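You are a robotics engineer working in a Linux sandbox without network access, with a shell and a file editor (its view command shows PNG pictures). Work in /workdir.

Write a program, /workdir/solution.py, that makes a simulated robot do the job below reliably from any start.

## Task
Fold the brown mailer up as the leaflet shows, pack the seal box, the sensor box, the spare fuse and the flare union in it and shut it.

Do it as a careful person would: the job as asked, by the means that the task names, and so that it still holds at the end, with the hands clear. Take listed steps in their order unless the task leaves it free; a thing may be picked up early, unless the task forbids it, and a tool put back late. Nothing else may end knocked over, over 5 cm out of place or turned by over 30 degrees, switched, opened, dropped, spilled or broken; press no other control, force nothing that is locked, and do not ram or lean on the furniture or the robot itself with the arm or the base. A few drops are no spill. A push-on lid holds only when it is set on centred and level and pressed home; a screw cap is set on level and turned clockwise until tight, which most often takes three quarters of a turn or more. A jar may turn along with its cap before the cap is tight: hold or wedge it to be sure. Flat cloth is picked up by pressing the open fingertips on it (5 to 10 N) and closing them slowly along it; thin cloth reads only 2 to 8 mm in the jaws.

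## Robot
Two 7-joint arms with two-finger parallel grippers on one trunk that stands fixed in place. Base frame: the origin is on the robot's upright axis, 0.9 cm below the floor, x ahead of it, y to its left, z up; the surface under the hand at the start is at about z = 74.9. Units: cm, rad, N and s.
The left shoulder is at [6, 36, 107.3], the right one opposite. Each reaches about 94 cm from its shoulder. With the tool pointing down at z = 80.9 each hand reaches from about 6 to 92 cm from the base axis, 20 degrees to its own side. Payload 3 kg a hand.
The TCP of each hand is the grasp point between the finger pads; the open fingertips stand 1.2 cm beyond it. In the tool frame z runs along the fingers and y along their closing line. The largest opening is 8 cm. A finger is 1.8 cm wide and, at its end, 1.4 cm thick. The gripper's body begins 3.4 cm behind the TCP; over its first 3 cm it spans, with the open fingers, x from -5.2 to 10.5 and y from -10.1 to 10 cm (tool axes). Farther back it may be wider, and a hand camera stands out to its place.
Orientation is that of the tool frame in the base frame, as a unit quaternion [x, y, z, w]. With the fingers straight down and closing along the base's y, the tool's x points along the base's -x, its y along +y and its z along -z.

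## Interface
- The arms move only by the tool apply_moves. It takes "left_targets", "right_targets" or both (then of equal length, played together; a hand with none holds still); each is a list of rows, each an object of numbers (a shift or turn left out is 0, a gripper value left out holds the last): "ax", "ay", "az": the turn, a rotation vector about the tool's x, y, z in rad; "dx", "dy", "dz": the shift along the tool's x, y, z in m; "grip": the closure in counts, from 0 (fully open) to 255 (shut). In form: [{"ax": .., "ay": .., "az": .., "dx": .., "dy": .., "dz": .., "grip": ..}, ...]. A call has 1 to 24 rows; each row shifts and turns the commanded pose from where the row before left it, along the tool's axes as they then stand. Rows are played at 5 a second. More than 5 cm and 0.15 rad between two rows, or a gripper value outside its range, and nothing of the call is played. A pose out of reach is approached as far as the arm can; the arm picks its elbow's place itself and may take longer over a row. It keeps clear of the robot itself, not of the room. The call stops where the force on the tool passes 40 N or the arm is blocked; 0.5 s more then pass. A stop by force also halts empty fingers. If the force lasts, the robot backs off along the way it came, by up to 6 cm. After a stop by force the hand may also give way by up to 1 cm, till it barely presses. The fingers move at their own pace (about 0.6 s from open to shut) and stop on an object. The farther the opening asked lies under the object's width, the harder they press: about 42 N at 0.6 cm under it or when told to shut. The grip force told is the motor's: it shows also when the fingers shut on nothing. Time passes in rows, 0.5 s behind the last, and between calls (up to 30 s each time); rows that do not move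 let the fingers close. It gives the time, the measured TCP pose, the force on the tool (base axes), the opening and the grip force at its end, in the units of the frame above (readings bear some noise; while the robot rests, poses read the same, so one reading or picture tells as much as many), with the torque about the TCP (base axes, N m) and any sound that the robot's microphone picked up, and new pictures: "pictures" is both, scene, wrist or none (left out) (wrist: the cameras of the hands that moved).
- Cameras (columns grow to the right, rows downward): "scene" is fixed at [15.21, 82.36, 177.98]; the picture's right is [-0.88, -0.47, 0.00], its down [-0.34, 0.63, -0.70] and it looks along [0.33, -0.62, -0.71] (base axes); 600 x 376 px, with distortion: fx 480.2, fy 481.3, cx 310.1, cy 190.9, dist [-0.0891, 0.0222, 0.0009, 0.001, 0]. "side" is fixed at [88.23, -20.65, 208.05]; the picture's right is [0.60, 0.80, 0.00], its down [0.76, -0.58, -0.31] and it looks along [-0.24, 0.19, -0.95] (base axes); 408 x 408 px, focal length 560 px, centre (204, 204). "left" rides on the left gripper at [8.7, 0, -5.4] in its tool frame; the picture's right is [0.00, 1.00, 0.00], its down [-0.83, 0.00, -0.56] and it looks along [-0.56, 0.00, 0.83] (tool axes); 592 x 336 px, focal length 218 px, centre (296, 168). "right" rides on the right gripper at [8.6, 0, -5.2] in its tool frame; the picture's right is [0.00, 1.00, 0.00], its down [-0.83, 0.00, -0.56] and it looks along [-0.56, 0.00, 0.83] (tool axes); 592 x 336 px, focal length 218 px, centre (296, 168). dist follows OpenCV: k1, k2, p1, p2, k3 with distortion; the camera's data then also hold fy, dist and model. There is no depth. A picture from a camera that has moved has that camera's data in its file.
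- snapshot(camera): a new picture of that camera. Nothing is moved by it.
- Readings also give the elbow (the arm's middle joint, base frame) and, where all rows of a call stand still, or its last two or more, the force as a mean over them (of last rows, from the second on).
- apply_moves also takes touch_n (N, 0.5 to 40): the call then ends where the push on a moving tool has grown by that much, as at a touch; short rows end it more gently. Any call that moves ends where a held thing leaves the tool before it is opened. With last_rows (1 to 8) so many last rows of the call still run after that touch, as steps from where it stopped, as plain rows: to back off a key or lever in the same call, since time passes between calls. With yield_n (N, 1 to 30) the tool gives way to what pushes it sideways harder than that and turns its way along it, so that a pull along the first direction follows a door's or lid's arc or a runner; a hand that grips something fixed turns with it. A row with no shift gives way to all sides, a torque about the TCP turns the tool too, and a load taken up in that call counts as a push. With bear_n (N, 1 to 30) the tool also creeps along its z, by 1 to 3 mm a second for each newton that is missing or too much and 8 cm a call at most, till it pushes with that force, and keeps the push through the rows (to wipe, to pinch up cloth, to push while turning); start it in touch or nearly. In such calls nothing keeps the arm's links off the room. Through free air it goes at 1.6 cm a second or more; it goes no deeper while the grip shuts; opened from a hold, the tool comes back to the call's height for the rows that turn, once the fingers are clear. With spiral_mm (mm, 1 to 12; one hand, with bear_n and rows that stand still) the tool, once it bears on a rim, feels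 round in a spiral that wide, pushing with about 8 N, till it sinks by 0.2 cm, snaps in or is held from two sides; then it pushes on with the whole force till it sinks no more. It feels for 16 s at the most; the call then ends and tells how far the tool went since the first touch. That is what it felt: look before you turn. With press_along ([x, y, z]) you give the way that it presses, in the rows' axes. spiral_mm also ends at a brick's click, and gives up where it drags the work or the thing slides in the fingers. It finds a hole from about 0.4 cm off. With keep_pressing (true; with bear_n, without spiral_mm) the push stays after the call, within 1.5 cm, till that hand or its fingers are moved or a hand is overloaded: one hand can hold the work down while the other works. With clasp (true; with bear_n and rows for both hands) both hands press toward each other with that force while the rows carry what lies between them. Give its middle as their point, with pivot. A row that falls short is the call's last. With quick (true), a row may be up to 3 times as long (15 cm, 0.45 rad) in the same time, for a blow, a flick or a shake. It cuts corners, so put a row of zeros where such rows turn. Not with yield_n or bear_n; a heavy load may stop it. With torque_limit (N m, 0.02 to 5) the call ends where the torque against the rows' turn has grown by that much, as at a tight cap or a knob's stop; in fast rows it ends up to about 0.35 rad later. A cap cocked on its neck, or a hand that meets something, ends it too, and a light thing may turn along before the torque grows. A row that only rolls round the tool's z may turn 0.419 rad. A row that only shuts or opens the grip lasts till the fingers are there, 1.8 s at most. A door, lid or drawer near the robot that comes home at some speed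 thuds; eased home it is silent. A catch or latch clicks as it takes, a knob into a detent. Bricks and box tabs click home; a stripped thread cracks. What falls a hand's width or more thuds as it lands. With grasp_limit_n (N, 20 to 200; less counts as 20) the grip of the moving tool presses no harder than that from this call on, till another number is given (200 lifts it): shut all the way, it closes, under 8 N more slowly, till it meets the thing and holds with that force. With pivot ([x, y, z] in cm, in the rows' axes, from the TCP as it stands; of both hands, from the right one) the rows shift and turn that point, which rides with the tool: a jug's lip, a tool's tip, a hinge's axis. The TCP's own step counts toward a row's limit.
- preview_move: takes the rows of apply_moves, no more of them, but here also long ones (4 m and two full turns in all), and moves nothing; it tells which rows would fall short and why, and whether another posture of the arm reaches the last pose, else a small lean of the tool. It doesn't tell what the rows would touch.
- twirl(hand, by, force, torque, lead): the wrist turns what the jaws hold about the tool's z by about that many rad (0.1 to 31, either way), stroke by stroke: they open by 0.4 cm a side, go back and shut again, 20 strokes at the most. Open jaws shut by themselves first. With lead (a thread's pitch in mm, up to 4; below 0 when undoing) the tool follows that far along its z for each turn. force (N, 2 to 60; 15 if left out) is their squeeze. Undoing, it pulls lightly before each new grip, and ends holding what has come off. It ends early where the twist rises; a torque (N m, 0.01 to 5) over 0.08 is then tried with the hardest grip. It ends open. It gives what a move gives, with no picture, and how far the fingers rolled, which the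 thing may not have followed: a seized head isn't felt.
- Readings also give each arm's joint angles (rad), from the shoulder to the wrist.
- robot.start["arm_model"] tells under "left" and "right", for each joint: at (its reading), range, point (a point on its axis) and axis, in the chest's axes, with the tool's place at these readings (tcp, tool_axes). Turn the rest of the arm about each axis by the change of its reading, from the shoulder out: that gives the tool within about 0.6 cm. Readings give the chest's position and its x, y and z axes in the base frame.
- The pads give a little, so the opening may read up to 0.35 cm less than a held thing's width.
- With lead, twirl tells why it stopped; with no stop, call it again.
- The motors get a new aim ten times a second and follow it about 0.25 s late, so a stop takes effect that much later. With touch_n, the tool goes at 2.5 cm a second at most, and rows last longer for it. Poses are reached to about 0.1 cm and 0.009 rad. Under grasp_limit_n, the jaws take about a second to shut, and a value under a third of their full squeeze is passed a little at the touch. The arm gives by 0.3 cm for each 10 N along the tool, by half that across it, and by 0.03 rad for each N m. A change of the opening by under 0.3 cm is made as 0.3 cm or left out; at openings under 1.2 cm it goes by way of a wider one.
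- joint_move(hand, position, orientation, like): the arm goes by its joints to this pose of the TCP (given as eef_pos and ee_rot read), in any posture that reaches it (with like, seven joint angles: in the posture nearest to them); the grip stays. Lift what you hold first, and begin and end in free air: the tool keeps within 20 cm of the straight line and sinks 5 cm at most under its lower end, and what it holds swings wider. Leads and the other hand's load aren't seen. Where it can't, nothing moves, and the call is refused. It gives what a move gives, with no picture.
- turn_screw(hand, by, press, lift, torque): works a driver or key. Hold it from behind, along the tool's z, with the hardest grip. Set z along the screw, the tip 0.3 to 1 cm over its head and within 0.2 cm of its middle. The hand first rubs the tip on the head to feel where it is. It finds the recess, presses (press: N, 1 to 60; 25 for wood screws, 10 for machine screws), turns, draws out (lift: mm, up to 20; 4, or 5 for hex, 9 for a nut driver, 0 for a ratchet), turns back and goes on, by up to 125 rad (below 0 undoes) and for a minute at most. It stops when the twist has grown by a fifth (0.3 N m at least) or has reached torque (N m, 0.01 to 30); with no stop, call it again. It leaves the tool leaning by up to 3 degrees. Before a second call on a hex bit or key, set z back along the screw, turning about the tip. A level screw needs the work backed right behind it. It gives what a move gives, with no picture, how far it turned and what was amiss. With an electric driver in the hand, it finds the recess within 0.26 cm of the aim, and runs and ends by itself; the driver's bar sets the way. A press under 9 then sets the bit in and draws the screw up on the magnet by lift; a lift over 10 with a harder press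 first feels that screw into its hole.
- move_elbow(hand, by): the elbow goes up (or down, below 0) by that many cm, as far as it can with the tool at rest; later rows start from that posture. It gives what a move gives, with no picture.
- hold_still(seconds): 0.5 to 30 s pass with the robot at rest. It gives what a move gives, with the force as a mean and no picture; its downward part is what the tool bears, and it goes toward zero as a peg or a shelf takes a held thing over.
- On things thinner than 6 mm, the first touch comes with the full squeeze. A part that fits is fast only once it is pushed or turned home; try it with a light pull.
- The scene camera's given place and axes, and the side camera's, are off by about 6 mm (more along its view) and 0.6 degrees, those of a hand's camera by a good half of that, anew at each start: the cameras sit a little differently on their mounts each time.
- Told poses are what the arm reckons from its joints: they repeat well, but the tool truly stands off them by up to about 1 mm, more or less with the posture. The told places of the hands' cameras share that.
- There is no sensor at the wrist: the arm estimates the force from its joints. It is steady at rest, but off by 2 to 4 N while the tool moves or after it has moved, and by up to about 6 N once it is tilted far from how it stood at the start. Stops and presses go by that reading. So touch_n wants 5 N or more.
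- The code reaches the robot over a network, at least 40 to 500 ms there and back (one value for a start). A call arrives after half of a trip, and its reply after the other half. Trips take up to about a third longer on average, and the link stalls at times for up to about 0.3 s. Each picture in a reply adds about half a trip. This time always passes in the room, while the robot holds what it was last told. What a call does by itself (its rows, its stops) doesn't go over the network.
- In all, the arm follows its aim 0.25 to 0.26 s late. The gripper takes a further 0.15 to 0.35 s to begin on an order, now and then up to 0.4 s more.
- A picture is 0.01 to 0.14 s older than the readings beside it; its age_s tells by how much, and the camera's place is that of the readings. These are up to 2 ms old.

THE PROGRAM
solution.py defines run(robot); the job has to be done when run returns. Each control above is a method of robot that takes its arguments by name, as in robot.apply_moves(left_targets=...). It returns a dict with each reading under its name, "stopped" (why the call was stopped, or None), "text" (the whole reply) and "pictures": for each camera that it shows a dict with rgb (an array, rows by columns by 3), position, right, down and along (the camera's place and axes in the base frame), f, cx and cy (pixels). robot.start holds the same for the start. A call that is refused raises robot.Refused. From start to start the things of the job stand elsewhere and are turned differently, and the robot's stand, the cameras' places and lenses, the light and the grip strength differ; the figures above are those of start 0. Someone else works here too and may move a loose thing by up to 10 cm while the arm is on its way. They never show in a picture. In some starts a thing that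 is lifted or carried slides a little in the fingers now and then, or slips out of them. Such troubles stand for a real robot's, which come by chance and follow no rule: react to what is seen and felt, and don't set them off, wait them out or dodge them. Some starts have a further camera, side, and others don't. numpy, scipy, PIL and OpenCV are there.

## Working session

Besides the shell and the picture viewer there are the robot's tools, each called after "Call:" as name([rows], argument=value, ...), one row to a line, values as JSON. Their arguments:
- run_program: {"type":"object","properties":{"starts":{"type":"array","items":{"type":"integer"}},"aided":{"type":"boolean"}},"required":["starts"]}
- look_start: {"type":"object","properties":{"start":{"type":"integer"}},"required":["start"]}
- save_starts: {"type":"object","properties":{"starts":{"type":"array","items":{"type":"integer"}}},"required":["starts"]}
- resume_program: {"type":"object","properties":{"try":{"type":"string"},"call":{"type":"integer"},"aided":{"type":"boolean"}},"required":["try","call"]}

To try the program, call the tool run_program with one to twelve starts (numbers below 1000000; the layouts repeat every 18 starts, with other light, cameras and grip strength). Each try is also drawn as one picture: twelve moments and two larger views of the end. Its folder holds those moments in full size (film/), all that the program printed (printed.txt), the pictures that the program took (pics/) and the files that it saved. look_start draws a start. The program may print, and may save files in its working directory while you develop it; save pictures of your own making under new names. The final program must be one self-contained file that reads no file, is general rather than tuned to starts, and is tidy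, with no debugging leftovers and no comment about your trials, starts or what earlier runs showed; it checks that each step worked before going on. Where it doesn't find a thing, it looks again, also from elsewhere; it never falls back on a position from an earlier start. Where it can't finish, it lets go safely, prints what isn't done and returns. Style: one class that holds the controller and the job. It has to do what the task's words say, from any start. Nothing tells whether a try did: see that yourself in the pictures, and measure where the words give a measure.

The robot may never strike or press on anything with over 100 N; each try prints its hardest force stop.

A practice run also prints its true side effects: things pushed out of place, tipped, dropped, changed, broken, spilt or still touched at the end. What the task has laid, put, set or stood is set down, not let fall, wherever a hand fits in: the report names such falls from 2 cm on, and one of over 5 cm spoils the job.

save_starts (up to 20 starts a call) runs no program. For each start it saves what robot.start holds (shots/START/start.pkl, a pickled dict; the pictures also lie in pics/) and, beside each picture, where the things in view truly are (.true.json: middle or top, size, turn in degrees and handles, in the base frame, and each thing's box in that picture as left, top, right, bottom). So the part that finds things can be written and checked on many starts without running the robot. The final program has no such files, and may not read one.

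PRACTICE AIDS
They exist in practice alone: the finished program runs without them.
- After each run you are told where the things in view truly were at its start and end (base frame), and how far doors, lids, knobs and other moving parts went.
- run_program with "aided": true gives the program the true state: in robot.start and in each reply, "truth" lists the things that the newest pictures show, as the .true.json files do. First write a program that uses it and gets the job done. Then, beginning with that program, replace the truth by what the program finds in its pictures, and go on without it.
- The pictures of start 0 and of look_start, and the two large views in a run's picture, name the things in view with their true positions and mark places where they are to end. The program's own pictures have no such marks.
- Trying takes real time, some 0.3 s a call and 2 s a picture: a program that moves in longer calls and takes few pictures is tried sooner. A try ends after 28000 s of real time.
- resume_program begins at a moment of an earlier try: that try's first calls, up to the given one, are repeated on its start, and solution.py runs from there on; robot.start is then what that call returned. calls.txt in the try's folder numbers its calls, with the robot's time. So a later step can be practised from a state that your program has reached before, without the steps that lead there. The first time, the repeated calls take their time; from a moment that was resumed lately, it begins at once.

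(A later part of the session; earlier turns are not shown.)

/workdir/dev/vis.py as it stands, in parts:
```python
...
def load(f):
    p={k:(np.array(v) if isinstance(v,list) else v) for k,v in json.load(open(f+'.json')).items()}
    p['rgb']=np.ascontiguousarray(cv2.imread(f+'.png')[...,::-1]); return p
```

```bash
cd /workdir; cat dev/base.py dev/sk.py
```

```text
import numpy as np, pickle, json
from scipy.spatial.transform import Rotation as Rot
np.set_printoptions(precision=2, suppress=True, linewidth=200)
DOWN = np.array([[-1.,0,0],[0,1,0],[0,0,-1]])
def rx(d): return Rot.from_euler('x',d,degrees=True).as_matrix()
def ry(d): return Rot.from_euler('y',d,degrees=True).as_matrix()
def rz(d): return Rot.from_euler('z',d,degrees=True).as_matrix()
def V(*a): return np.array(a,float)
class B:
    def __init__(s, robot):
        s.r=robot; s.last=robot.start; s.log=[]; s.th={}
        s.cmd={h:s.pose(h) for h in ('left','right')}
        s.note(robot.start)
    def note(s,rep):
        s.last=rep
        s.log.append({k:v for k,v in rep.items() if k!='arm_model'})
        tr=rep.get('truth')
        if tr:
            for t in (tr['things'] if isinstance(tr,dict) and 'things' in tr else tr):
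                t=dict(t); t['t']=rep.get('time'); s.th[t['name']]=t
    def pose(s,h):
        return np.array(s.last[h+'_eef_pos'],float), Rot.from_quat(s.last[h+'_ee_rot']).as_matrix()
    def rows(s,h,ways,ns):
        p,R=s.cmd[h]; out=[]
        for w,n in zip(ways,ns):
            q,Q=w[0],w[1]
            if q is None: q=p
            if Q is None: Q=R
            rv=Rot.from_matrix(R.T@Q).as_rotvec()/n; d=(np.array(q,float)-p)/n
            for i in range(n):
                l=R.T@d/100
                row=dict(dx=l[0],dy=l[1],dz=l[2],ax=rv[0],ay=rv[1],az=rv[2])
                row={k:float(v) for k,v in row.items()}
                if len(w)>2 and w[2] is not None: row['grip']=float(np.clip(255*(1-w[2]/8),0,255))
                p=p+d; R=R@Rot.from_rotvec(rv).as_matrix()
                out.append((row,(p,R)))
        return out
    def go(s,left=None,right=None,step=4.0,turn=0.14,**kw):
        W={h:w for h,w in (('left',left),('right',right)) if w is not None}
        W={h:([w] if isinstance(w,tuple) else w) for h,w in W.items()}
        ns=[]; cur=dict(s.cmd)
        for i in range(len(next(iter(W.values())))):
            n=1
            for h,w in W.items():
                p,R=cur[h]; q,Q=w[i][:2]
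                q=p if q is None else np.array(q,float); Q=R if Q is None else Q
                n=max(n,int(np.ceil(np.linalg.norm(q-p)/step-1e-6)),int(np.ceil(Rot.from_matrix(R.T@Q).magnitude()/turn-1e-6)))
                cur[h]=(q,Q)
            ns.append(n)
        rows={h:s.rows(h,w,ns) for h,w in W.items()}
        N=sum(ns); pics=kw.pop('pictures',None)
        for a in range(0,N,24):
            args={h+'_targets':[r[0] for r in rr[a:a+24]] for h,rr in rows.items()}
            if pics and a+24>=N: args['pictures']=pics
            rep=s.r.apply_moves(**args,**kw); s.note(rep)
            for h,rr in rows.items(): s.cmd[h]=rr[min(a+24,N)-1][1]
            x=[l for l in rep['text'].splitlines() if not l.startswith(('left','right','chest','time','stopped')) and 'picture' not in l]
            if x: print('   >>',rep['time'],x)
            if 'out of reach' in rep['text']: print([l for l in rep['text'].splitlines() if 'out of reach' in l]); raise SystemError
            if rep['stopped']:
                print('STOP',rep['stopped'])
                for h in rows: s.cmd[h]=s.pose(h)
                if 'touch_n' not in kw and 'left the tool' not in rep['stopped']: raise SystemError('stopped')
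                break
        return rep
    def snap(s,c):
        rep=s.r.snapshot(camera=c)
        keep=s.last; s.note(rep)
        if 'left_eef_pos' not in rep: s.last=keep
        return rep['pictures'][c]
    def err(s,tag=''):
        print(tag,'t',s.last['time'],*[f"| {h[0]} d{s.pose(h)[0]-s.cmd[h][0]} r{np.degrees(Rot.from_matrix(s.pose(h)[1]@s.cmd[h][1].T).magnitude()):.1f} F{np.array(s.last[h+'_wrist_force'])} g{s.last[h+'_finger_gap']}" for h in ('left','right')])

    def save(s):
        pickle.dump(s.log,open('log.pkl','wb'))
    def frame(s):
        m=s.th['brown mailer']; s.c=np.array(m['centre']); s.c[2]=m['foot_top_z'][0]; s.Rm=rz(m['yaw'])
    def W(s,x,y,z): return s.c+s.Rm@V(x,y,z)
    def ang(s,tag='',cams=('side',)):
        seen={}
        for c in cams:
            rep=s.r.snapshot(camera=c); keep=s.last; s.note(rep); s.last=keep
            for t in rep['truth']: seen[t['name']]=t
        m=s.th['brown mailer']
        ab=lambda n:''.join(w[0] for w in n.split()[2:])
        print(tag,m['centre'],m['yaw'],m['tilt'],' '.join(f"{ab(n)}={t['now']:.0f}" for n,t in sorted(seen.items()) if 'now' in t and (abs(t['now'])>2.5)))
    def sync(s,*hs):
        for h in hs or ('left','right'): s.cmd[h]=s.pose(h)
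def ori(az): return rz(az-180)@DOWN
def run(robot):
    b=B(robot)
    b.arms={h:Arm(robot.start,h) for h in ('left','right')}
    b.ang('begin'); b.frame(); b.c[2]=TZ
    try: job(b)
    except SystemError: pass
    finally: b.save()
TZ=74.77
def cs(a): return np.cos(np.radians(a)),np.sin(np.radians(a))
def fr(b,tag='',cams=('side',)):
    b.ang(tag,cams); b.frame(); b.c[2]=TZ
def T(b,p,R,off=(0,0,1.2),gap=None):
    R=b.Rm@R
    return (b.W(*p)-R@V(*off),R,gap)
def up(b,h,dz,gap=None): return (b.cmd[h][0]+V(0,0,dz),None,gap)
def F(b,tag):
    print(tag,'t',b.last['time'],*[f"| {h[0]} d{b.Rm.T@(b.pose(h)[0]-b.cmd[h][0])} F{b.Rm.T@np.array(b.last[h+'_wrist_force'])} g{b.last[h+'_finger_gap']}" for h in ('left','right')],[ (k,v) for k,v in b.last.items() if 'sound' in k or 'heard' in k])
def drag(b,c1,yaw1,z=1.1,step=1.5,px=19):
    c0=b.c.copy(); y0=b.th['brown mailer']['yaw']
    def P(t,sx,z):
        R=rz(y0+(yaw1-y0)*t); c=c0+(V(*c1,c0[2])-c0)*t
        return (c+R@V(px*sx,0,z),R@ori(-90),0.5)
    b.go(left=P(0,-1,6),right=P(0,1,6))
    b.go(left=P(0,-1,1.8),right=P(0,1,1.8),step=2)
    b.go(left=P(0,-1,z),right=P(0,1,z),step=.2)
    ts=np.linspace(0,1.15,9)[1:]
    b.go(left=[P(t,-1,z) for t in ts],right=[P(t,1,z) for t in ts],step=step)
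    b.go(left=P(ts[-1],-1,6),right=P(ts[-1],1,6))
    fr(b,'dragged')
def press(b,h,x,y,R,gap,low=0,depth=0.6):
    b.go(**{h:T(b,(x,y,0.8+low),R,gap=gap)},step=2.5)
    b.go(**{h:T(b,(x,y,0.3+low-depth),R,gap=gap)},step=.3)
FAR=(-.9,0,1.2); NEAR=(.9,0,1.2)

HOME=[0.25,-0.05,0.08,2.28,0,0.85,0.3]
def home(b,h,az=180):
    sg=1 if h=='left' else -1
    q=list(HOME); q[6]-=np.radians(az-180)
    rep=b.r.joint_move(hand=h,position=[50,26*sg,TZ+27],orientation=Rot.from_matrix(ori(az)).as_quat().tolist(),like=q); b.note(rep); b.sync(h)
    print('home',h,np.array(rep[h+'_joint angles']))
def walls(b):
    RP=rx(30)@ori(-90); X=7
    def arc(hy,a,r): c,s=cs(a); return T(b,(X,hy-r*c,.15+r*s),RP,FAR,0.5)
    def under(): 
        b.go(right=[T(b,(X,-12.4,3),RP,FAR,.5),T(b,(X,-12.4,-2),RP,FAR)],step=2.5)
        b.go(right=T(b,(X,-10.5,-2),RP,FAR),step=1)
    RH=ry(-15)@ori(180)
    b.go(left=T(b,(-6.5,14.7,5),RH,gap=8),right=T(b,(X,-12.4,5),RP,FAR,.5))
    press(b,'left',-6.5,14.7,RH,8,low=.23); under()
    b.go(right=[arc(5.67,a,16.2-a/100) for a in range(-4,70,4)],step=1.5); b.r.hold_still(seconds=5)
    b.go(right=[arc(5.67,a,16.2-a/100) for a in range(64,23,-4)]+[arc(5.67,22,20),arc(5.67,50,21)],step=2)
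    b.go(left=up(b,'left',3),step=1); b.go(left=T(b,(-12,12,20),ori(120)))
    RD=rx(0)@ori(-90)
    b.go(right=[T(b,(6,-9,15),RD),T(b,(6,-6,12),RD)])
    b.go(right=[T(b,(6,5.67-14.5*cs(a)[0],.5+14.5*cs(a)[1]),RD) for a in range(45,-1,-5)],step=1.5)
    X=3.2; b.go(right=T(b,(X,-12.4,5),RP,FAR,.5)); fr(b,'free',('side','left'))
    RH=ori(90)
    b.go(left=T(b,(-2,3.3,16),RH,gap=8)); press(b,'left',-2,3.3,RH,8,depth=.95); under(); F(b,'under')
    for aa in (range(-15,50,9),range(57,100,9),range(102,150,9)):
        b.go(right=[arc(-5.67,a,np.interp(a,[0,60],[4.9,4.6])) for a in aa],step=1); F(b,'fw')
    for a in (152,157,162):
        b.go(right=arc(-5.67,a,4.6),step=.15); F(b,a); b.ang('fw',('left',))
    b.r.hold_still(seconds=12); F(b,'fw')
    b.go(right=[arc(-5.67,a,4.5) for a in range(135,59,-15)]+[arc(-5.67,70,12)]); b.go(left=up(b,'left',3),step=1); fr(b,'fw rel',('side','left'))
    b.go(left=[up(b,'left',12),T(b,(-3,-5.67,14),ori(180))],right=[up(b,'right',8),T(b,(25,-5,22),ori(-90))]); home(b,'right')
def pinch(b,h,x,R,z=4.7):
    b.go(**{h:[T(b,(x,-5.67,11),R,(0,0,0),4),T(b,(x,-5.67,z),R,(0,0,0),4)]},step=2.5)
    b.go(**{h:(None,None,0)}); F(b,'pinch')
def carry(b,h,c1,yaw1):
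    p,R=b.cmd[h]; pl=b.Rm.T@(p-b.c); Rl=b.Rm.T@R
    b.c=V(*c1,TZ); b.Rm=rz(yaw1)
    b.go(**{h:[(p+V(0,0,.3),R),(b.W(*pl)+V(0,0,.3),b.Rm@Rl),(b.W(*pl),None)]},step=2,turn=.08); fr(b,'carried')
def back(b):
    pinch(b,'left',-3,ori(180)); carry(b,'left',(53,2),-125); b.go(left=(None,None,6.5))
    RH=ry(-18)@ori(180)
    b.go(left=[up(b,'left',5),T(b,(-18.5,0,9),RH,gap=6.5)]); press(b,'left',-18.5,0,RH,6.5,low=.28,depth=.9)
    fr(b,'hold',('side','right'))
    RP=rx(-15)@ori(-90)
    def arc(a,r): c,s=cs(a); return T(b,(2,5.67+r*c,.15+r*s),RP,NEAR,8)
    a0=b.th['brown mailer back wall']['now']; print('a0',a0)
    b.go(right=[arc(a0+18,28),arc(a0-5,24)]); 
    b.go(right=[arc(a0-4,20.6)],step=1)
    b.go(right=[arc(a,20.3) for a in np.linspace(a0,90,12)],step=2); F(b,'90'); b.ang('90',('side',))
    b.go(right=[arc(a,20.1) for a in np.linspace(95,143,12)],step=2); F(b,'143'); b.ang('143',('right','left'))
    RP=rx(-25)@ori(-90)
    b.go(right=[arc(143,16),arc(141,8),arc(139,5.2)],step=1); F(b,'in'); b.ang('in',('right','left'))
    for a in (147,153,158):
        b.go(right=arc(a,5.2),step=.15); F(b,a); b.ang('bw',('right','left'))
    b.r.hold_still(seconds=12)
    b.go(right=[arc(138,5.2),arc(138,20.3)],step=1.5); b.go(right=[arc(a,20.3) for a in np.linspace(130,75,8)]+[arc(75,26)],step=2); fr(b,'rel',('side','left'))
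    b.go(left=up(b,'left',9),right=T(b,(25,0,25),ori(-90)),step=2); home(b,'right')
MX=np.diag([-1.,1,1]); MY=np.diag([1.,-1,1])
def side_tools(b,sg):
    w,h=('right','left') if sg>0 else ('left','right')
    def S(p,R,off=(0,0,1.2),gap=None):
        if sg<0: p=MX@V(*p); R=MX@R@MY; off=MY@V(*off)
        return T(b,p,R,off,gap)
    return w,h,S
def ears(b,sg):
    w,h,S=side_tools(b,sg); go=lambda ws,**k:b.go(**{w:ws},**k)
    def e1(a,r=4.3,z=3.4):
        y=np.interp(a,[-40,0,20,45,90],[20,0,-40,-75,-100])
        c,s=cs(a); n=.15+.75*abs(cs(a+y)[0])+.9*abs(cs(a+y)[1])
        return S((9.48+r*c+n*s,5.72-r*s+n*c,z),rz(y)@ry(33)@ori(0),(0,4.7,1.2),8)
    def out(w,dx,dz,dy=0): return (w[0]+b.Rm@V(dx*sg,dy,dz),*w[1:])
    go([out(e1(-38),9,8),out(e1(-38),4,0),e1(-38)],step=2.5)
    go([e1(a) for a in range(-30,151,10)]+[e1(156)],step=1,turn=.1); F(b,'be155'); b.ang('be155',('side',w,h))
    b.r.hold_still(seconds=12)
    go([e1(a) for a in range(140,69,-14)]+[out(e1(70),1,5,-1)]); b.ang('rel',('side','scene',w,h))
    def e2(a,r=4.0,z=2.6):
        c,s=cs(a); n=.15+.7*abs(s)+.9*abs(c); return S((9.48+r*c+n*s,-(5.77-r*s+n*c),z),rx(10)@ori(-90),(0,4.7,1.2),8)
    go([e2(-55,4.5,9),e2(-55)],step=3)
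    go([e2(a) for a in range(-42,139,10)],step=1); F(b,'fe'); b.ang('fe',(w,h))
    b.r.hold_still(seconds=12)
    go([e2(a) for a in range(126,69,-14)]+[e2(70,4,9)]); b.ang('rel',(w,h))
def hold_front(b,sg):
    w,h,S=side_tools(b,sg); R=ry(-15)@ori(180)
    b.go(**{h:[S((-20,-8,12),R,(0,0,0),3),S((-6.6,-8,11),R,(0,0,0),3),S((-6.6,-5.8,9),R,(0,0,0),3),S((-6.6,-5.8,4.9),R,(0,0,0),3)]},step=2.5)
    b.go(**{h:S((-6.6,-5.67,4.9),R,(0,0,0),0)}); F(b,'pinch')
def right_back(b,w,y=1.5):
    R=ori(-90); x=8 if w=='right' else -8
    b.go(**{w:[T(b,(2.2*x,0,26),R,gap=8),T(b,(x,15,26),R),T(b,(x,15,19.5),R)]})
    b.go(**{w:T(b,(x,y,19.5),R,NEAR)},step=1.5); b.ang('pushed',('side','scene',w))
    b.go(**{w:T(b,(x,10,19.5),R,NEAR)},step=1); b.go(**{w:[T(b,(x,10,26),R),T(b,(3.2*x,0,26),R)]}); fr(b,'righted',('side','scene',w))
def heard(b):
    print([l for l in b.last['text'].splitlines() if not l.startswith(('left','right','chest','time'))])
def side(b,sg):
    w,h,S=side_tools(b,sg); go=lambda ws,**k:b.go(**{w:ws},**k); g=4.6
    p,R=b.cmd[h]; pl=b.Rm.T@(p-b.c)+V(0,0,.3); Rl=b.Rm.T@R; piv=V(-22.2*sg,0,0)
    def roll(a,dz=0): H=ry(-a*sg); return (b.W(*(piv+H@(pl-piv)))+V(0,0,dz),b.Rm@H@Rl)
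    def f(a,r):
        c,s=cs(a); u=np.clip((a-35)/35,0,1)
        R=rx(10*u)@ry(25*(1-u))@ori(-90*u)
        return S((9.85+r*c+.8,-1,.15+r*s-.35*(1-u)),R,(0,g/2+.7,1.2),g)
    b.go(**{w:[f(20,20),f(8,14.5)],h:[roll(3),roll(6)]})
    go(f(11,11.2),step=1)
    b.go(**{w:[f(15,11.1),f(20,11),f(25,11)],h:[roll(4),roll(2),roll(0,-.3)]},step=.5)
    go([f(a,np.interp(a,[25,90],[11,10.6])) for a in range(30,96,5)],step=1.5); b.ang('up',('side',w,h))
    R=rx(10)@ori(-90)
    def k(x,z,gap=g): return S((x,-1,z),R,(0,gap/2,1.2),gap)
    go([k(9.2,10.5),k(7.6,9.8),k(6.4,8.6)],step=.7); b.ang('45',(w,h))
    go([k(5.7,7.4),k(5.5,6.3)],step=.7); F(b,'90'); b.ang('90',(w,h))
    go([k(5.5,4.2)],step=.5); b.ang('120',(w,h))
    go([k(5.5,2.4)],step=.5); b.ang('135',(w,h))
    lock(b,sg)
def lock(b,sg):
    w,h,S=side_tools(b,sg); go=lambda ws,**k:b.go(**{w:ws},**k); R=rx(10)@ori(-90)
    def A(tag):
        rep=b.r.snapshot(camera=w); d={t['name']:t.get('now') for t in rep['truth']}
        print(tag,b.last[w+'_finger_gap'],b.last[w+'_wrist_force'],round(b.last[w+'_eef_pos'][2]-TZ,2),[d.get('brown mailer '+w+' '+n) for n in ('outer wall','wall top','inner wall')])
    go([S((8.4,-1,2.4),R,gap=3.4)]*2+[S((9.3,-1,2.4),R,gap=2.8)]*2,step=.3)
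    for i in range(8):
        go([S((9.4,-1,2.15),R)]+[(None,None,0)]*6); A('sq')
        if b.last[w+'_finger_gap']<1.1: break
        go([(None,None,b.last[w+'_finger_gap']+.7)])
    go([S((9.45,-1,1.6),R)]+[(None,None)]*3,step=.2); A('press')
    go([S((9.45,-1,1.2),R)]+[(None,None)]*3,step=.2); A('press')
    go([(None,None,1.25)]*3); A('loose')
    go([S((9.5,-1,1.25),R)]+[(None,None)]*10,step=.2); A('press')
    go([S((9.5,-1,2.4),R)],step=.5); A('up')
    go([(None,None,4)]); go([S((9.5,-1,10),R),S((20,-3,14),R)]); fr(b,'locked',('side',w))
    if b.th['brown mailer '+w+' wall top']['now']<75: raise SystemError
def park(b,h,q=(-1.19,0.71,1.46,2.14,-0.82,1.08,0.70),p=(60,28,97),az=180):
    sg=1 if h=='left' else -1
    rep=b.r.joint_move(hand=h,position=[p[0],p[1]*sg,p[2]],orientation=Rot.from_matrix(ori(az)).as_quat().tolist(),like=list(q)); b.note(rep); b.sync(h)
    print('park',h,np.array(rep[h+'_joint angles']))
```

```bash
cd /workdir; cat dev/plan.py dev/lid.py dev/e8.py dev/e10.py dev/e11.py dev/e12.py
```

```text
class Arm:
    def __init__(s,start,h):
        m=start['arm_model'][h]; C=np.array(start['chest axes']).T; o=np.array(start['chest position'])
        s.at=np.array(m['at']); s.lo,s.hi=np.array(m['range']).T; s.P=np.array(m['point'])@C.T+o; s.A=np.array(m['axis'])@C.T
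        s.A/=np.linalg.norm(s.A,axis=1)[:,None]
        s.K=np.cross(np.eye(3),s.A[:,None]); s.K2=s.K@s.K; s.t=C@m['tcp']+o; s.R=C@np.array(m['tool_axes']).T; s.sg=1 if h=='right' else -1
    def fk(s,q):
        d=(q-s.at)[:,None,None]; H=np.eye(3)+np.sin(d)*s.K+(1-np.cos(d))*s.K2
        R=np.eye(3); t=np.zeros(3); P=np.empty((7,3)); A=np.empty((7,3))
        for i in range(7):
            P[i]=R@s.P[i]+t; A[i]=R@s.A[i]; R=R@H[i]; t=P[i]-R@s.P[i]
        t=R@s.t+t
        return t,R@s.R,P,np.vstack([np.cross(A,t-P).T/30,A.T])
    def ik(s,q,p,R,n=40):
        for i in range(n):
            t,Q,P,J=s.fk(q); e=np.r_[(p-t)/30,Rot.from_matrix(R@Q.T).as_rotvec()]; m=np.linalg.norm(e)
            if m<4e-3: break
            q=np.clip(q+J.T@np.linalg.solve(J@J.T+1e-3*np.eye(6),e*min(1,.12/m)),s.lo,s.hi)
        return q,m,J,P
    def follow(s,q,ways):
        p,R=s.fk(q)[:2]; out=[]
        for w in ways:
            p1=p if w[0] is None else w[0]; R1=R if w[1] is None else w[1]; rv=Rot.from_matrix(R.T@R1).as_rotvec()
            n=int(max(np.linalg.norm(p1-p)/4,np.linalg.norm(rv)/.14))+1
            for u in np.arange(1,n+1)/n:
                q,m,J,P=s.ik(q,p+(p1-p)*u,R@Rot.from_rotvec(rv*u).as_matrix(),8)
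                out.append((q,m,np.linalg.svd(J,compute_uv=False)[-1],P))
            p,R=p1,R1
        return out
PARKS={}
def parks(arm,p,R):
    out=[]
    for q in ([0.9,0.3,-0.6,2.15,0.2,.9,.3],[0.2,0.1,0.1,2.15,0,.85,.3],[-.7,.3,.95,2.15,-.3,.85,.45],[-1.05,.5,1.3,2.14,-.55,.95,.6],[-1.19,0.71,1.46,2.14,-0.82,1.08,0.70],[-1.21,0.94,1.55,2.12,-1.02,1.25,0.81],[-1.2,1.2,1.6,2.1,-1.2,1.4,0.85],[-1.15,1.45,1.65,2.1,-1.4,1.55,0.85]):
        out.append(arm.ik(V(*q),p,R)[0])
    return out
def rate(arm,q,ways):
    o=arm.follow(q,ways); Q=np.array([a[0] for a in o]); mg=np.minimum(Q-arm.lo,arm.hi-Q).min(0); sv=min(a[2] for a in o); miss=max(a[1] for a in o)
    low=min(a[3][3:,2].min() for a in o)-74.8
    return min(mg.min()/.3,sv/.25,(low-8)/8)-20*miss,f'mg {mg.min():.2f}(j{mg.argmin()+1}) sv {sv:.2f} miss {miss:.3f} low {low:.0f}',Q
def enter(b,h,ways):
    arm=b.arms[h]; p=V(58,-30*arm.sg,TZ+26)
    b.go(**{h:(p,DOWN)})
    c=[(rate(arm,q,ways),q) for q in parks(arm,p,DOWN)]; (sc,txt,_),q=max(c,key=lambda a:a[0][0]); print('enter',h,q,txt)
    rep=b.r.joint_move(hand=h,position=p.tolist(),orientation=[0,1,0,0],like=q.tolist()); b.note(rep); b.sync(h)
def wing_path(S):
    R=ry(65)@ori(0); g=4.5; f=lambda x,y,z=10.7,gap=g:S((x,y,z),R,(-.9,g/2,1.2),gap)
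    return dict(come=[f(20,8.6,18),f(16,8.6),f(13.1,8.6)],stroke=[f(13.1,7),f(12.5,5),f(11.1,3.4),f(8.8,2.7),f(6,3.1)],leave=[f(8.8,2.7),f(14,2.7),f(20,2.7,18)])
def tuck_path(S,TH=65,PS=30,TA=0,X=2):
    def f(th,ps,gap=None,out=0):
        c,s=cs(ps); H=rx(th); return S(V(0,5.67+10.95*s,6.05+10.95*c)+H@V(X,0,3.0+out),H@ry(TA)@ori(0),(0,0,0),gap)
    return dict(come=[S((20,4,27),ori(0),gap=7),f(0,0,7,6),f(0,0,7)],turn=[f(TH*u,PS*u) for u in np.linspace(0,1,13)],back=[f(TH+(42-TH)*u,PS+(12-PS)*u) for u in np.linspace(0,1,6)],leave=[f(42,12,5,6)])
def brace_path(S):
    R=ry(-37)@ori(180); f=lambda x,z:S((x,0,z),R,(-.3,0,1.2),7)
    return dict(come=[f(-18,16),f(-10,8),f(-10,6.6)],press=[f(-10,5.45)],leave=[f(-10,7.5),f(-18,16)])
def shut_path(S,X=0):
    g=6.3
    def f(ph,t,tilt,a=3.4):
        c,s=cs(ph); c2,s2=cs(ph+t)
        return S((X,5.67-10.95*s-a*s2+.15*c2,6.05+10.95*c+a*c2+.15*s2),rx(-tilt)@ori(0),(0,g/2,1.2),g)
    def k(ph,r,tilt):
        c,s=cs(ph); return S((X,5.67-r*s+.15*c,6.05+r*c+.15*s),rx(-tilt)@ori(0),(0,-g/2,1.2),g)
    return dict(come=[S((12,6,27),ori(0),gap=g),S((X,8,24),ori(0),(0,g/2,1.2),g),f(-30,55,0)],lean=[f(ph,np.interp(ph,[-25,15],[58,72]),np.interp(ph,[10,45],[0,9])) for ph in range(-25,46,5)],
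        fold=[f(45+2*u,72+36*u,9+7*u) for u in np.linspace(0,1,6)],enter=[f(ph,108,63-ph) for ph in (52,57,62,66,69)],slide=[k(69,7.3,-3)],down=[k(ph,7.3,0) for ph in (74,79,84,88,91,94)],leave=[k(85,7.3,0),S((X,-3,16),ori(0))])
def allw(P): return sum(P.values(),[])
def hold_mid(b,sg,x=-1.3):
    w,h,S=side_tools(b,sg); R=ry(-15)@ori(180)
    return dict(come=[S((-20,-9,14),R,(0,0,0),3),S((x,-9,11),R,(0,0,0),3),S((x,-5.8,9),R,(0,0,0),3),S((x,-5.67,4.9),R,(0,0,0),3)])

def wing(b,sg):
    w,h,S=side_tools(b,sg); go=lambda ws,**k:b.go(**{w:ws},**k); P=wing_path(S)
    enter(b,w,allw(P)); go(P['come'],step=3)
    for x in P['stroke']:
        go(x,step=.6); b.ang('wing',(w,'side'))
    go([(None,None,0)]*5); F(b,'sq'); b.ang('sq',(w,'side'))
    go([(None,None,4.5)]); go(P['leave'],step=2); fr(b,'wing rel',(w,'side'))
def let_go(b,sg,x):
    w,h,S=side_tools(b,sg); b.go(**{h:(None,None,3)}); b.go(**{h:hold_mid(b,sg,x)['come'][::-1]},step=2.5)
def take(b,sg,x):
    w,h,S=side_tools(b,sg); P=hold_mid(b,sg,x); enter(b,h,allw(P)); b.go(**{h:P['come']},step=2.5); b.go(**{h:(None,None,0)}); F(b,'pinch')
def brace(b):
    w,h,S=side_tools(b,1); P=brace_path(S); enter(b,h,allw(P)); b.go(left=P['come'],step=2.5); b.go(left=P['press'],step=.25); F(b,'brace'); fr(b,'braced',('side','left'))
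def tuck(b):
    w,h,S=side_tools(b,1); go=lambda ws,**k:b.go(**{w:ws},**k); P=tuck_path(S)
    enter(b,w,allw(P)); go(P['come'],step=3); go((None,None,0)); F(b,'pinch')
    go(P['turn'][:7],turn=.07); F(b,'half'); b.ang('half',(w,'scene'))
    go(P['turn'][7:],turn=.07); F(b,'full'); b.ang('full',(w,'scene')); b.r.hold_still(seconds=8)
    go(P['back'],turn=.07); go((None,None,5)); go(P['leave']); fr(b,'tuck rel',(w,'scene','side'))
def shut(b):
    w,h,S=side_tools(b,1); go=lambda ws,**k:b.go(**{w:ws},**k); P=shut_path(S)
    enter(b,w,allw(P)); go(P['come'],step=3)
    for n,ws in [('lean1',P['lean'][:9]),('lean2',P['lean'][9:12]),('lean3',P['lean'][12:])]+[(n,P[n]) for n in ('fold','enter','slide','down')]:
        go(ws,step=.6); F(b,n); b.ang(n,(w,'scene'))
    b.r.hold_still(seconds=5); go(P['leave']); b.ang('shut',(w,'scene','side'))
    b.go(left=brace_path(S)['leave']); b.r.hold_still(seconds=10); b.ang('shut',(w,'scene','side'))
def job(b):
    drag(b,(49.6,-1),-97.4)
    walls(b); back(b)
    hold_front(b,1); carry(b,'left',(57,2),-90)
    b.go(left=up(b,'left',-.3))
    ears(b,1); right_back(b,'right',3); side(b,1)
def job(b):
    lock(b,1); home(b,'right')
    b.go(left=(None,None,3)); R=ry(-15)@ori(180)
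    b.go(left=[T(b,(-6.6,-5.8,9),R,(0,0,0)),T(b,(-6.6,-8,11),R,(0,0,0)),T(b,(-20,-8,12),R,(0,0,0))]); park(b,'left'); fr(b,'free')
    hold_front(b,-1)
    ears(b,-1); side(b,-1)
def job(b):
    let_go(b,-1,-6.6); take(b,-1,-1.3); carry(b,'right',(54,2),-90); b.go(right=up(b,'right',-.45))
    wing(b,-1); let_go(b,-1,-1.3); fr(b)
    take(b,1,-1.3); b.go(left=up(b,'left',-.45)); wing(b,1); let_go(b,1,-1.3); fr(b)
    brace(b); tuck(b); shut(b)
def run(robot):
    b=B(robot); b.frame()
    def pics():
        for h in ('left','right'): b.snap(h)
    R=ry(25)@DOWN
    b.go(left=(V(48,22,112),R,8),right=(V(48,-22,112),R,8)); pics()
    b.go(left=(V(66,30,109),R),right=(V(66,-30,109),R)); pics()
    c=b.W(0,6,0); c[0]=min(c[0],68)
    b.go(left=(c+V(-3,17,22),ori(110)),right=(c+V(-3,-17,22),ori(-110))); pics()
    def over(n):
        t=b.th[n]; a=(t['yaw']-90)%180+90
        return (V(*t['centre'][:2],b.c[2]+12),ori(a))
    for l,r in (('seal box','spare fuse'),('sensor box','flare union')):
        try:
            b.go(left=[(None,DOWN),over(l)],right=[(None,DOWN),over(r)])
        except SystemError: b.sync()
        pics()
    for r in b.log:
        for p in r.get('pictures',{}).values(): p.pop('rgb',None)
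    b.save()
```

```bash
cd /workdir; cat dev/geo.py dev/vis.py dev/lay.py dev/mont.py dev/arm.py dev/t1.py; ls runs | tr '\n' ' '; ls runs/035_start0/pics | tr '\n' ' '; df -h /workdir | tail -1
```

```text
import numpy as np
from scipy.spatial.transform import Rotation as Rot
from scipy.spatial import cKDTree
from base import *
def rect(x0,x1,y0,y1): return [(x0,y0),(x1,y0),(x1,y1),(x0,y1)]
def panels():
    P={'base':(None,None,None,rect(-9.85,9.85,-5.67,5.67)),
       'fw':('base',(0,-5.67),(-1,0),rect(-9.48,9.48,-11.5,-5.67)),
       'bw':('base',(0,5.67),(1,0),rect(-9.48,9.48,5.67,11.57)),
       'l':('bw',(0,11.57),(1,0),rect(-8.7,8.7,11.57,22.52)),
       'tf':('l',(0,22.52),(1,0),rect(-8.4,8.4,22.52,27.7))}
    for n,s in (('r',1),('l',-1)):
        m=lambda pts,t=1:[(s*x,t*y) for x,y in pts]
        ear=[(9.5,11.35),(12.9,11.1),(14.9,9.9),(14.9,6.3),(14.5,6.0),(9.5,6.0)]
        P[n+'fe']=('fw',(s*9.48,0),(0,-s),m(ear,-1)); P[n+'be']=('bw',(s*9.48,0),(0,-s),m(ear))
        P[n+'lw']=('l',(s*8.7,0),(0,-s),m([(8.7,11.85),(10.5,12.5),(12.3,14.3),(13.6,16.5),(13.6,19.9),(8.7,21.8)]))
        P[n+'ow']=('base',(s*9.85,0),(0,-s),m(rect(9.85,15.74,-5.8,5.8)))
        P[n+'wt']=(n+'ow',(s*15.74,0),(0,-s),m(rect(15.74,16.41,-5.5,5.5)))
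        P[n+'iw']=(n+'wt',(s*16.41,0),(0,-s),m([(16.41,-5.45),(22.1,-5.15),(22.1,5.15),(16.41,5.45)]))
    return P
PAN=panels()
def fold(q):
    T={}
    for n,(par,o,ax,pts) in PAN.items():
        if par is None: T[n]=(np.eye(3),V(0,0,.15)); continue
        R,t=T[par]; o=V(*o,0); H=Rot.from_rotvec(V(*ax,0)*np.radians(q.get(n,0))).as_matrix()
        T[n]=(R@H,t+R@(o-H@o))
    return T
def boxpts(x0,x1,y0,y1,z0,z1,d=.4):
    g=np.stack(np.meshgrid(*[np.linspace(a,b,int(abs(b-a)/d)+2) for a,b in ((x0,x1),(y0,y1),(z0,z1))],indexing='ij'),-1)
    m=np.ones(g.shape[:3],bool); m[1:-1,1:-1,1:-1]=0; return g[m]
def hand(gap):
    H={}
    for n,s in (('f+',1),('f-',-1)):
        p=boxpts(-.9,.9,0,1,-3.4,1.2,.25); p[:,1]=s*(gap/2+p[:,1]*np.interp(p[:,2],[-2.6,-.75],[2.6,1.4])); H[n]=p
    p=boxpts(-2,2,-10.2,10.2,-11,-3.4); p[:,0]*=np.interp(p[:,2],[-9,-3.4],[1.55,1]); H['body']=p
    H['sbox']=boxpts(-5.2,-3,-1.8,1.8,-8.5,-4.8); H['cam']=np.vstack([boxpts(7.5,10.5,-1.6,1.6,-8.5,-5),boxpts(3,9,-.8,.8,-10,-8)])
    a,z=np.meshgrid(np.linspace(0,6.28,50),np.arange(-26,-11,.5)); H['wrist']=np.c_[4.6*np.cos(a).ravel(),4.6*np.sin(a).ravel(),z.ravel()]
    H['knob']=boxpts(4,9,-2,2,-15,-11)@rz(225).T
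    return H
def pdist(X,R,t,pts):
    L=(X-t)@R; A=np.array(pts); Bq=np.roll(A,-1,0); E=Bq-A; D=L[:,None,:2]-A
    u=np.clip((D*E).sum(-1)/(E*E).sum(-1),0,1); d=np.linalg.norm(D-u[...,None]*E,axis=-1).min(1)
    c=E[:,0]*D[...,1]-E[:,1]*D[...,0]; d[(c>=0).all(1)|(c<=0).all(1)]=0
    return np.hypot(d,np.maximum(abs(L[:,2])-.15,0))
def world(w): return {n:w[0]+p@w[1].T for n,p in hand(w[2]).items()}
def check(tag,w,q,other=None,lim=1.0):
    T=fold(q); H=world(w); out=[]
    for hn,X in H.items():
        for n,(R,t) in T.items():
            d=pdist(X,R,t,PAN[n][3]).min()
            if d<lim: out.append(f'{hn}/{n} {d:.1f}')
        if X[:,2].min()<lim: out.append(f'{hn}/table {X[:,2].min():.1f}')
        if other is not None:
            for on,Y in world(other).items():
                d=cKDTree(Y).query(X)[0].min()
                if d<lim+1: out.append(f'{hn}/O.{on} {d:.1f}')
    print(tag,w[0],'; '.join(out))
def M(p,R,off=(0,0,1.2),gap=0.5): return (V(*p)-R@V(*off),R,gap)
def cs(a): return np.cos(np.radians(a)),np.sin(np.radians(a))
def clear(w,q,skip=(),only=None):
    T=fold(q); best=(9,'')
    for hn,X in world(w).items():
        for n,(R,t) in T.items():
            if (hn,n) in skip or (only and n not in only): continue
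            best=min(best,(pdist(X,R,t,PAN[n][3]).min(),hn+'/'+n))
        best=min(best,(X[:,2].min()-.3,hn+'/table'))
    return best
import functools
hand=functools.lru_cache(None)(hand)
import numpy as np, cv2, pickle
from scipy.spatial.transform import Rotation as Rot
def project(p,X):
    d=np.asarray(X,float)-p['position']; z=d@p['along']; x=d@p['right']/z; y=d@p['down']/z
    if 'dist' in p:
        k1,k2,p1,p2,k3=p['dist']; r=x*x+y*y; k=1+k1*r+k2*r*r+k3*r**3
        x,y=x*k+2*p1*x*y+p2*(r+2*x*x), y*k+p1*(r+2*y*y)+2*p2*x*y
    u=p['cx']+p['f']*x-0.5; v=p['cy']+p.get('fy',p['f'])*y-0.5
    return np.stack([np.where(z>0,u,-1e3),np.where(z>0,v,-1e3)],-1)
def ortho(p,o,ex,ey,xr,yr,k,grid=1):
    xs=np.arange(xr[0],xr[1],1/k); ys=np.arange(yr[1],yr[0],-1/k)
    X=o+xs[None,:,None]*ex+ys[:,None,None]*ey
    uv=project(p,X).astype(np.float32)
    im=cv2.remap(p['rgb'],uv[...,0],uv[...,1],cv2.INTER_CUBIC)
    if grid:
        ov=im.copy()
        for x in range(int(np.ceil(xr[0])),int(xr[1])+1,grid):
            c=int(round((x-xr[0])*k)); cv2.line(ov,(c,0),(c,im.shape[0]),(255,255,0),1)
        for y in range(int(np.ceil(yr[0])),int(yr[1])+1,grid):
            r=int(round((yr[1]-y)*k)); cv2.line(ov,(0,r),(im.shape[1],r),(255,255,0),1)
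        im=cv2.addWeighted(im,.75,ov,.25,0)
        for x in range(int(np.ceil(xr[0])),int(xr[1])+1,grid):
            cv2.putText(im,str(x),(int((x-xr[0])*k),10),0,.35,(255,0,0),1)
        for y in range(int(np.ceil(yr[0])),int(yr[1])+1,grid):
            cv2.putText(im,str(y),(0,int((yr[1]-y)*k)),0,.35,(255,0,0),1)
    return im
def pose(r,h): return np.array(r[h+'_eef_pos']),Rot.from_quat(r[h+'_ee_rot']).as_matrix()
def save(f,im): cv2.imwrite(f,np.ascontiguousarray(im[...,::-1]))
import json
def load(f):
    p={k:(np.array(v) if isinstance(v,list) else v) for k,v in json.load(open(f+'.json')).items()}
    p['rgb']=np.ascontiguousarray(cv2.imread(f+'.png')[...,::-1]); return p
import json,glob,pickle,numpy as np,cv2
from vis import *
def truth(i):
    T={}
    for f in glob.glob(f'/workdir/shots/{i}/pics/*.true.json'):
        for t in json.load(open(f))['things']: T[t['name']]=t
    return T
if __name__=='__main__':
  ims=[]
  for i in range(18):
    T=truth(i); m=T['brown mailer']; S=pickle.load(open(f'/workdir/shots/{i}/start.pkl','rb'))
    print(i,m['centre'],m['yaw'],*[f"{n.split()[0]}({T[n]['centre'][0]:.0f},{T[n]['centre'][1]:.0f})" for n in ('seal box','sensor box','spare fuse','flare union') if n in T],'side' in S['pictures'],np.round(S['left_eef_pos']),np.round(S['right_eef_pos']),[n for n in T if 'mailer' not in n and n.split()[-1] not in('box','fuse','union')])
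    p={k:(np.array(v) if isinstance(v,list) else v) for k,v in S['pictures']['scene'].items()}
    im=ortho(p,np.array([0,0,m['foot_top_z'][0]]),np.array([0,-1.,0]),np.array([1.,0,0]),(-80,80),(15,125),2.5,0)
    for y in range(-80,81,20): cv2.line(im,(int((y+80)*2.5),0),(int((y+80)*2.5),300),(255,255,0) if y==0 else (120,120,0),1)
    for x in range(20,125,20): cv2.line(im,(0,int((125-x)*2.5)),(400,int((125-x)*2.5)),(255,255,0) if x==60 else (120,120,0),1)
    cv2.putText(im,str(i),(3,14),0,.5,(255,0,0),2); ims.append(im)
  ims+=[ims[0]*0]*2
  save('/workdir/v/a.png',np.vstack([np.hstack(ims[i:i+4]) for i in range(0,20,4)]))
import sys
from PIL import Image, ImageDraw
def mont(files,out,cols=2,scale=1.0,crop=None):
    ims=[]
    for f in files:
        im=Image.open(f).convert('RGB')
        if crop: im=im.crop(crop)
        im=im.resize((int(im.width*scale),int(im.height*scale)),Image.LANCZOS)
        ImageDraw.Draw(im).text((4,4),f.split('/')[-1],fill=(255,255,0)); ims.append(im)
    w=max(i.width for i in ims);h=max(i.height for i in ims)
    M=Image.new('RGB',(w*min(cols,len(ims)),h*((len(ims)+cols-1)//cols)))
    for i,im in enumerate(ims): M.paste(im,((i%cols)*w,(i//cols)*h))
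    M.save(out)
if __name__=='__main__':
    mont(sys.argv[4:],sys.argv[1],int(sys.argv[2]),float(sys.argv[3]))
import pickle
from geo import *
S=pickle.load(open('/workdir/shots/3/start.pkl','rb')); AM=S['arm_model']; CH=V(0,0,107.3)
def fk(h,q):
    m=AM[h]; R=np.eye(3); t=np.zeros(3); P=[];A=[]
    for i in range(7):
        p=np.array(m['point'][i]); a=np.array(m['axis'][i]); P.append(R@p+t+CH); A.append(R@a)
        H=Rot.from_rotvec(a*(q[i]-m['at'][i])).as_matrix(); t=t+R@(p-H@p); R=R@H
    return R@np.array(m['tcp'])+t+CH, R@np.array(m['tool_axes']).T, np.array(P), np.array(A)
NOM=V(0.25,-0.05,0.08,2.28,0,0.85,0.3)
def ik(h,p,R,q=None):
    q=NOM.copy() if q is None else q.copy(); rg=np.array(AM[h]['range'])
    for i in range(200):
        t,Q,P,A=fk(h,q); e=np.r_[(p-t)/30,Rot.from_matrix(R@Q.T).as_rotvec()]
        if np.linalg.norm(e)<1e-3: break
        J=np.vstack([np.cross(A,t-P).T/30,A.T]); e*=min(1,.15/np.linalg.norm(e))
        q=np.clip(q+J.T@np.linalg.solve(J@J.T+1e-3*np.eye(6),e),rg[:,0],rg[:,1])
    return q,np.linalg.norm(p-t)
def chain(h,q):
    t,R,P,A=fk(h,q); L=lambda a,b,n:np.linspace(a,b,n)
    return {'upper':L(P[0],P[3],10),'fore':L(P[3],P[4],20),'wrist':L(P[4],t-20.7*R[:,2],5),'flange':L(t-20.7*R[:,2],t-12*R[:,2],5),'hand':L(t+R@V(0,-7,-7),t+R@V(0,7,-7),8)}
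def gaps(ql,qr):
    a,b=chain('left',ql),chain('right',qr)
    return sorted((round(float(np.linalg.norm(a[i][:,None]-b[j],axis=-1).min()),1),i,j) for i in a for j in b)
def swivel(h,q,deg):
    p,R=fk(h,q)[:2]; n=int(abs(deg)/3)+1
    for i in range(n):
        t,Q,P,A=fk(h,q); J=np.vstack([np.cross(A,t-P).T/30,A.T]); N=np.linalg.svd(J)[2][-1]
        ax=(P[4]-P[0])/np.linalg.norm(P[4]-P[0]); tang=np.cross(ax,P[3]-P[0])
        rate=(np.cross(A[:3],P[3]-P[:3]).T@N[:3])@tang/(tang@tang)*(1 if h=='right' else -1)
        q=ik(h,p,R,q+N*np.clip(np.radians(deg/n)/rate,-.3,.3))[0]
    return q
from geo import *
import pickle, arm as A0
exec(open('sk.py').read()); exec(open('plan.py').read()); exec(open('lid.py').read())
st=pickle.load(open('../shots/3/start.pkl','rb')); print([k for k in st if 'chest' in k])
class b: c=V(54,2,TZ); Rm=rz(-90); W=staticmethod(lambda *p:b.c+b.Rm@V(*p))
arms={h:Arm(st,h) for h in ('left','right')}
w,h,S=side_tools(b,1)
import time
for n,P,hh in [((th,ps,ta),tuck_path(S,th,ps,ta),w) for th,ps in ((58,35),(68,25),(48,45)) for ta in (0,15,30)]+[('shut',shut_path(S),w)]:
    r=max((rate(arms[hh],q,allw(P))[:2]+(i,) for i,q in enumerate(parks(arms[hh],V(58,-30*arms[hh].sg,TZ+26),DOWN)))); print(n,r)
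Q=dict(fw=90,bw=90,**{s+k:90 for s in 'rl' for k in ('fe','be','ow','wt','iw')})
b.c=V(0,0,0); b.Rm=np.eye(3)
hold=hold_mid(b,1)['come']
if 0: check('hold',x,{**Q,'llw':96})
P=wing_path(S)
for x,a in zip(P['come']+P['stroke'],()): check('wing',x,{**Q,'rlw':a},hold[-1])
Q.update(rlw=96,llw=96); br=brace_path(S)['come'][-1]
P=tuck_path(S)
for x,u in list(zip(P['turn'],np.linspace(0,1,13)))[::3]: check('tuck',(x[0],x[1],.3),{**Q,'tf':93*u,'l':-35*u},br)
P=shut_path(S)
for x,(l,t) in zip(P['come']+[P['lean'][-1],P['fold'][-1],P['enter'][-1],P['slide'][0],P['down'][-2]],[(0,55)]*3+[(45,75),(47,108),(69,108),(69,103),(90,90)]): check('shut',x,{**Q,'tf':t,'l':l},br); check('   br',br,{**Q,'tf':t,'l':l})
002_start0 003_start0 004_start3 005_start3 006_start3 007_start3 008_start3 009_start3 010_start3 011_start3 012_start3 013_start21 013_start39 013_start57 013_start7 014_start3 015_start3 016_start3 017_start3 018_start3 019_start3 020_start3 021_start3 022_start3 023_start3 024_start3 025_start3 026_start3 027_start3 028_start3 029_start3 030_start3 031_start3 032_start3 033_start3 034_start3 035_start0 035_start1 035_start10 035_start13 035_start16 035_start17 035_start2 035_start4 035_start5 035_start6 035_start8 035_start9 000_left.json 000_left.png 000_right.json 000_right.png 000_scene.json 000_scene.png 000_side.json 000_side.png 002_left.json 002_left.png 003_right.json 003_right.png 005_left.json 005_left.png 006_right.json 006_right.png 009_left.json 009_left.png 010_right.json 010_right.png 013_left.json 013_left.png 014_right.json 014_right.png 016_left.json 016_left.png 017_right.json 017_right.png /dev/vda        252G  2.2G   79G   3% /
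```

```bash
cd /workdir; python dev/mont.py v/a.png 3 1.0 runs/035_start0/pics/000_{scene,left,right}.png runs/035_start0/pics/0{02,03,05,06,09,10,13,14,17}*.png; cat runs/035_start0/pics/002_left.json; python - <<'E'
import json
d=json.load(open('/workdir/shots/0/pics/000_scene.true.json'))
for t in d['things']: print(t)
E
```

```text
{"position": [42.37, 22.12, 120.52], "right": [0.0033, 1.0, -0.0036], "down": [0.9864, -0.0027, 0.1641], "along": [0.1641, -0.0041, -0.9864], "f": 217.6, "cx": 296.0, "cy": 168.0, "age_s": 0.051}{'name': 'brown mailer', 'centre': [43.8, -5.4, 75.0], 'size': [19.6, 11.3, 0.3], 'yaw': -80.0, 'tilt': 0, 'foot_top_z': [74.9, 75.2], 'box': [340, 195, 396, 255]}
{'name': 'seal box', 'centre': [59.6, 18.1, 75.8], 'size': [6.1, 4.1, 1.8], 'yaw': 28.0, 'tilt': 0, 'foot_top_z': [74.9, 76.7], 'box': [267, 249, 291, 266]}
{'name': 'brown mailer inside', 'top': [44.2, -5.3, 75.2], 'size': [15.2, 8.6], 'yaw': -80.0}
{'name': 'sensor box', 'centre': [56.8, 30.5, 75.8], 'size': [6.6, 3.4, 1.9], 'yaw': -178.0, 'tilt': 0, 'foot_top_z': [74.9, 76.7], 'box': [248, 285, 278, 309]}
{'name': 'spare fuse', 'centre': [64.4, -35.0, 76.1], 'size': [6.2, 2.4, 2.4], 'yaw': -64.0, 'tilt': 0, 'foot_top_z': [74.9, 77.3]}
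{'name': 'flare union', 'centre': [60.7, -22.6, 75.8], 'size': [5.7, 2.2, 1.9], 'yaw': 119.0, 'tilt': 0, 'foot_top_z': [74.9, 76.8], 'box': [339, 163, 346, 172]}
{'name': 'brown mailer right back ear', 'centre': [54.2, -15.8, 75.0], 'handles': [[54.1, -17.8, 75.0]], 'moves': 'turns', 'axis': [-0.99, -0.17, 0.0], 'pivot': [54.0, -13.3, 75.0], 'now': 0.0, 'shut_open': [90.0, 0.0], 'box': [341, 184, 361, 196]}
{'name': 'brown mailer right inner wall', 'centre': [47.1, -24.4, 75.0], 'handles': [[47.4, -26.5, 75.0]], 'moves': 'turns', 'axis': [-0.99, -0.17, 0.0], 'pivot': [46.6, -21.6, 75.0], 'now': 0.0, 'shut_open': [90.0, 0.0], 'box': [365, 170, 401, 189]}
{'name': 'brown mailer right wall top', 'centre': [46.5, -21.3, 75.0], 'moves': 'turns', 'axis': [-0.99, -0.17, 0.0], 'pivot': [46.5, -20.9, 75.0], 'now': 0.0, 'shut_open': [90.0, 0.0], 'box': [364, 181, 398, 191]}
{'name': 'brown mailer right outer wall', 'centre': [46.0, -18.0, 75.0], 'moves': 'turns', 'axis': [-0.99, -0.17, 0.0], 'pivot': [45.5, -15.1, 75.0], 'now': -0.0, 'shut_open': [90.0, 0.0], 'box': [358, 182, 399, 204]}
{'name': 'brown mailer right lid wing', 'centre': [62.5, -13.2, 75.0], 'handles': [[64.0, -15.0, 75.0]], 'moves': 'turns', 'axis': [-0.99, -0.17, 0.0], 'pivot': [61.9, -11.1, 75.0], 'now': 0.0, 'shut_open': [90.0, 0.0], 'box': [314, 179, 338, 194]}
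{'name': 'brown mailer left back ear', 'centre': [50.1, 7.8, 75.0], 'handles': [[49.4, 9.7, 75.0]], 'moves': 'turns', 'axis': [0.99, 0.17, 0.0], 'pivot': [50.8, 5.4, 75.0], 'now': 0.0, 'shut_open': [90.0, 0.0], 'box': [319, 237, 340, 257]}
{'name': 'brown mailer back wall', 'centre': [52.3, -4.0, 75.0], 'moves': 'turns', 'axis': [0.17, -0.99, 0.0], 'pivot': [49.4, -4.5, 75.0], 'now': -0.0, 'shut_open': [90.0, 0.0], 'box': [320, 192, 358, 243]}
{'name': 'brown mailer left lid wing', 'centre': [58.9, 8.2, 75.0], 'handles': [[59.7, 10.4, 75.0]], 'moves': 'turns', 'axis': [0.99, 0.17, 0.0], 'pivot': [59.0, 6.0, 75.0], 'now': 0.0, 'shut_open': [90.0, 0.0], 'box': [287, 226, 320, 244]}
{'name': 'brown mailer right front ear', 'centre': [37.5, -18.6, 75.0], 'handles': [[38.2, -20.5, 75.0]], 'moves': 'turns', 'axis': [-0.99, -0.17, 0.0], 'pivot': [36.9, -16.2, 75.0], 'now': -0.0, 'shut_open': [90.0, 0.0], 'box': [396, 194, 415, 209]}
{'name': 'brown mailer left inner wall', 'centre': [40.6, 13.6, 75.0], 'handles': [[40.2, 15.7, 75.0]], 'moves': 'turns', 'axis': [0.99, 0.17, 0.0], 'pivot': [41.1, 10.8, 75.0], 'now': 0.0, 'shut_open': [90.0, 0.0], 'box': [329, 262, 374, 290]}
```

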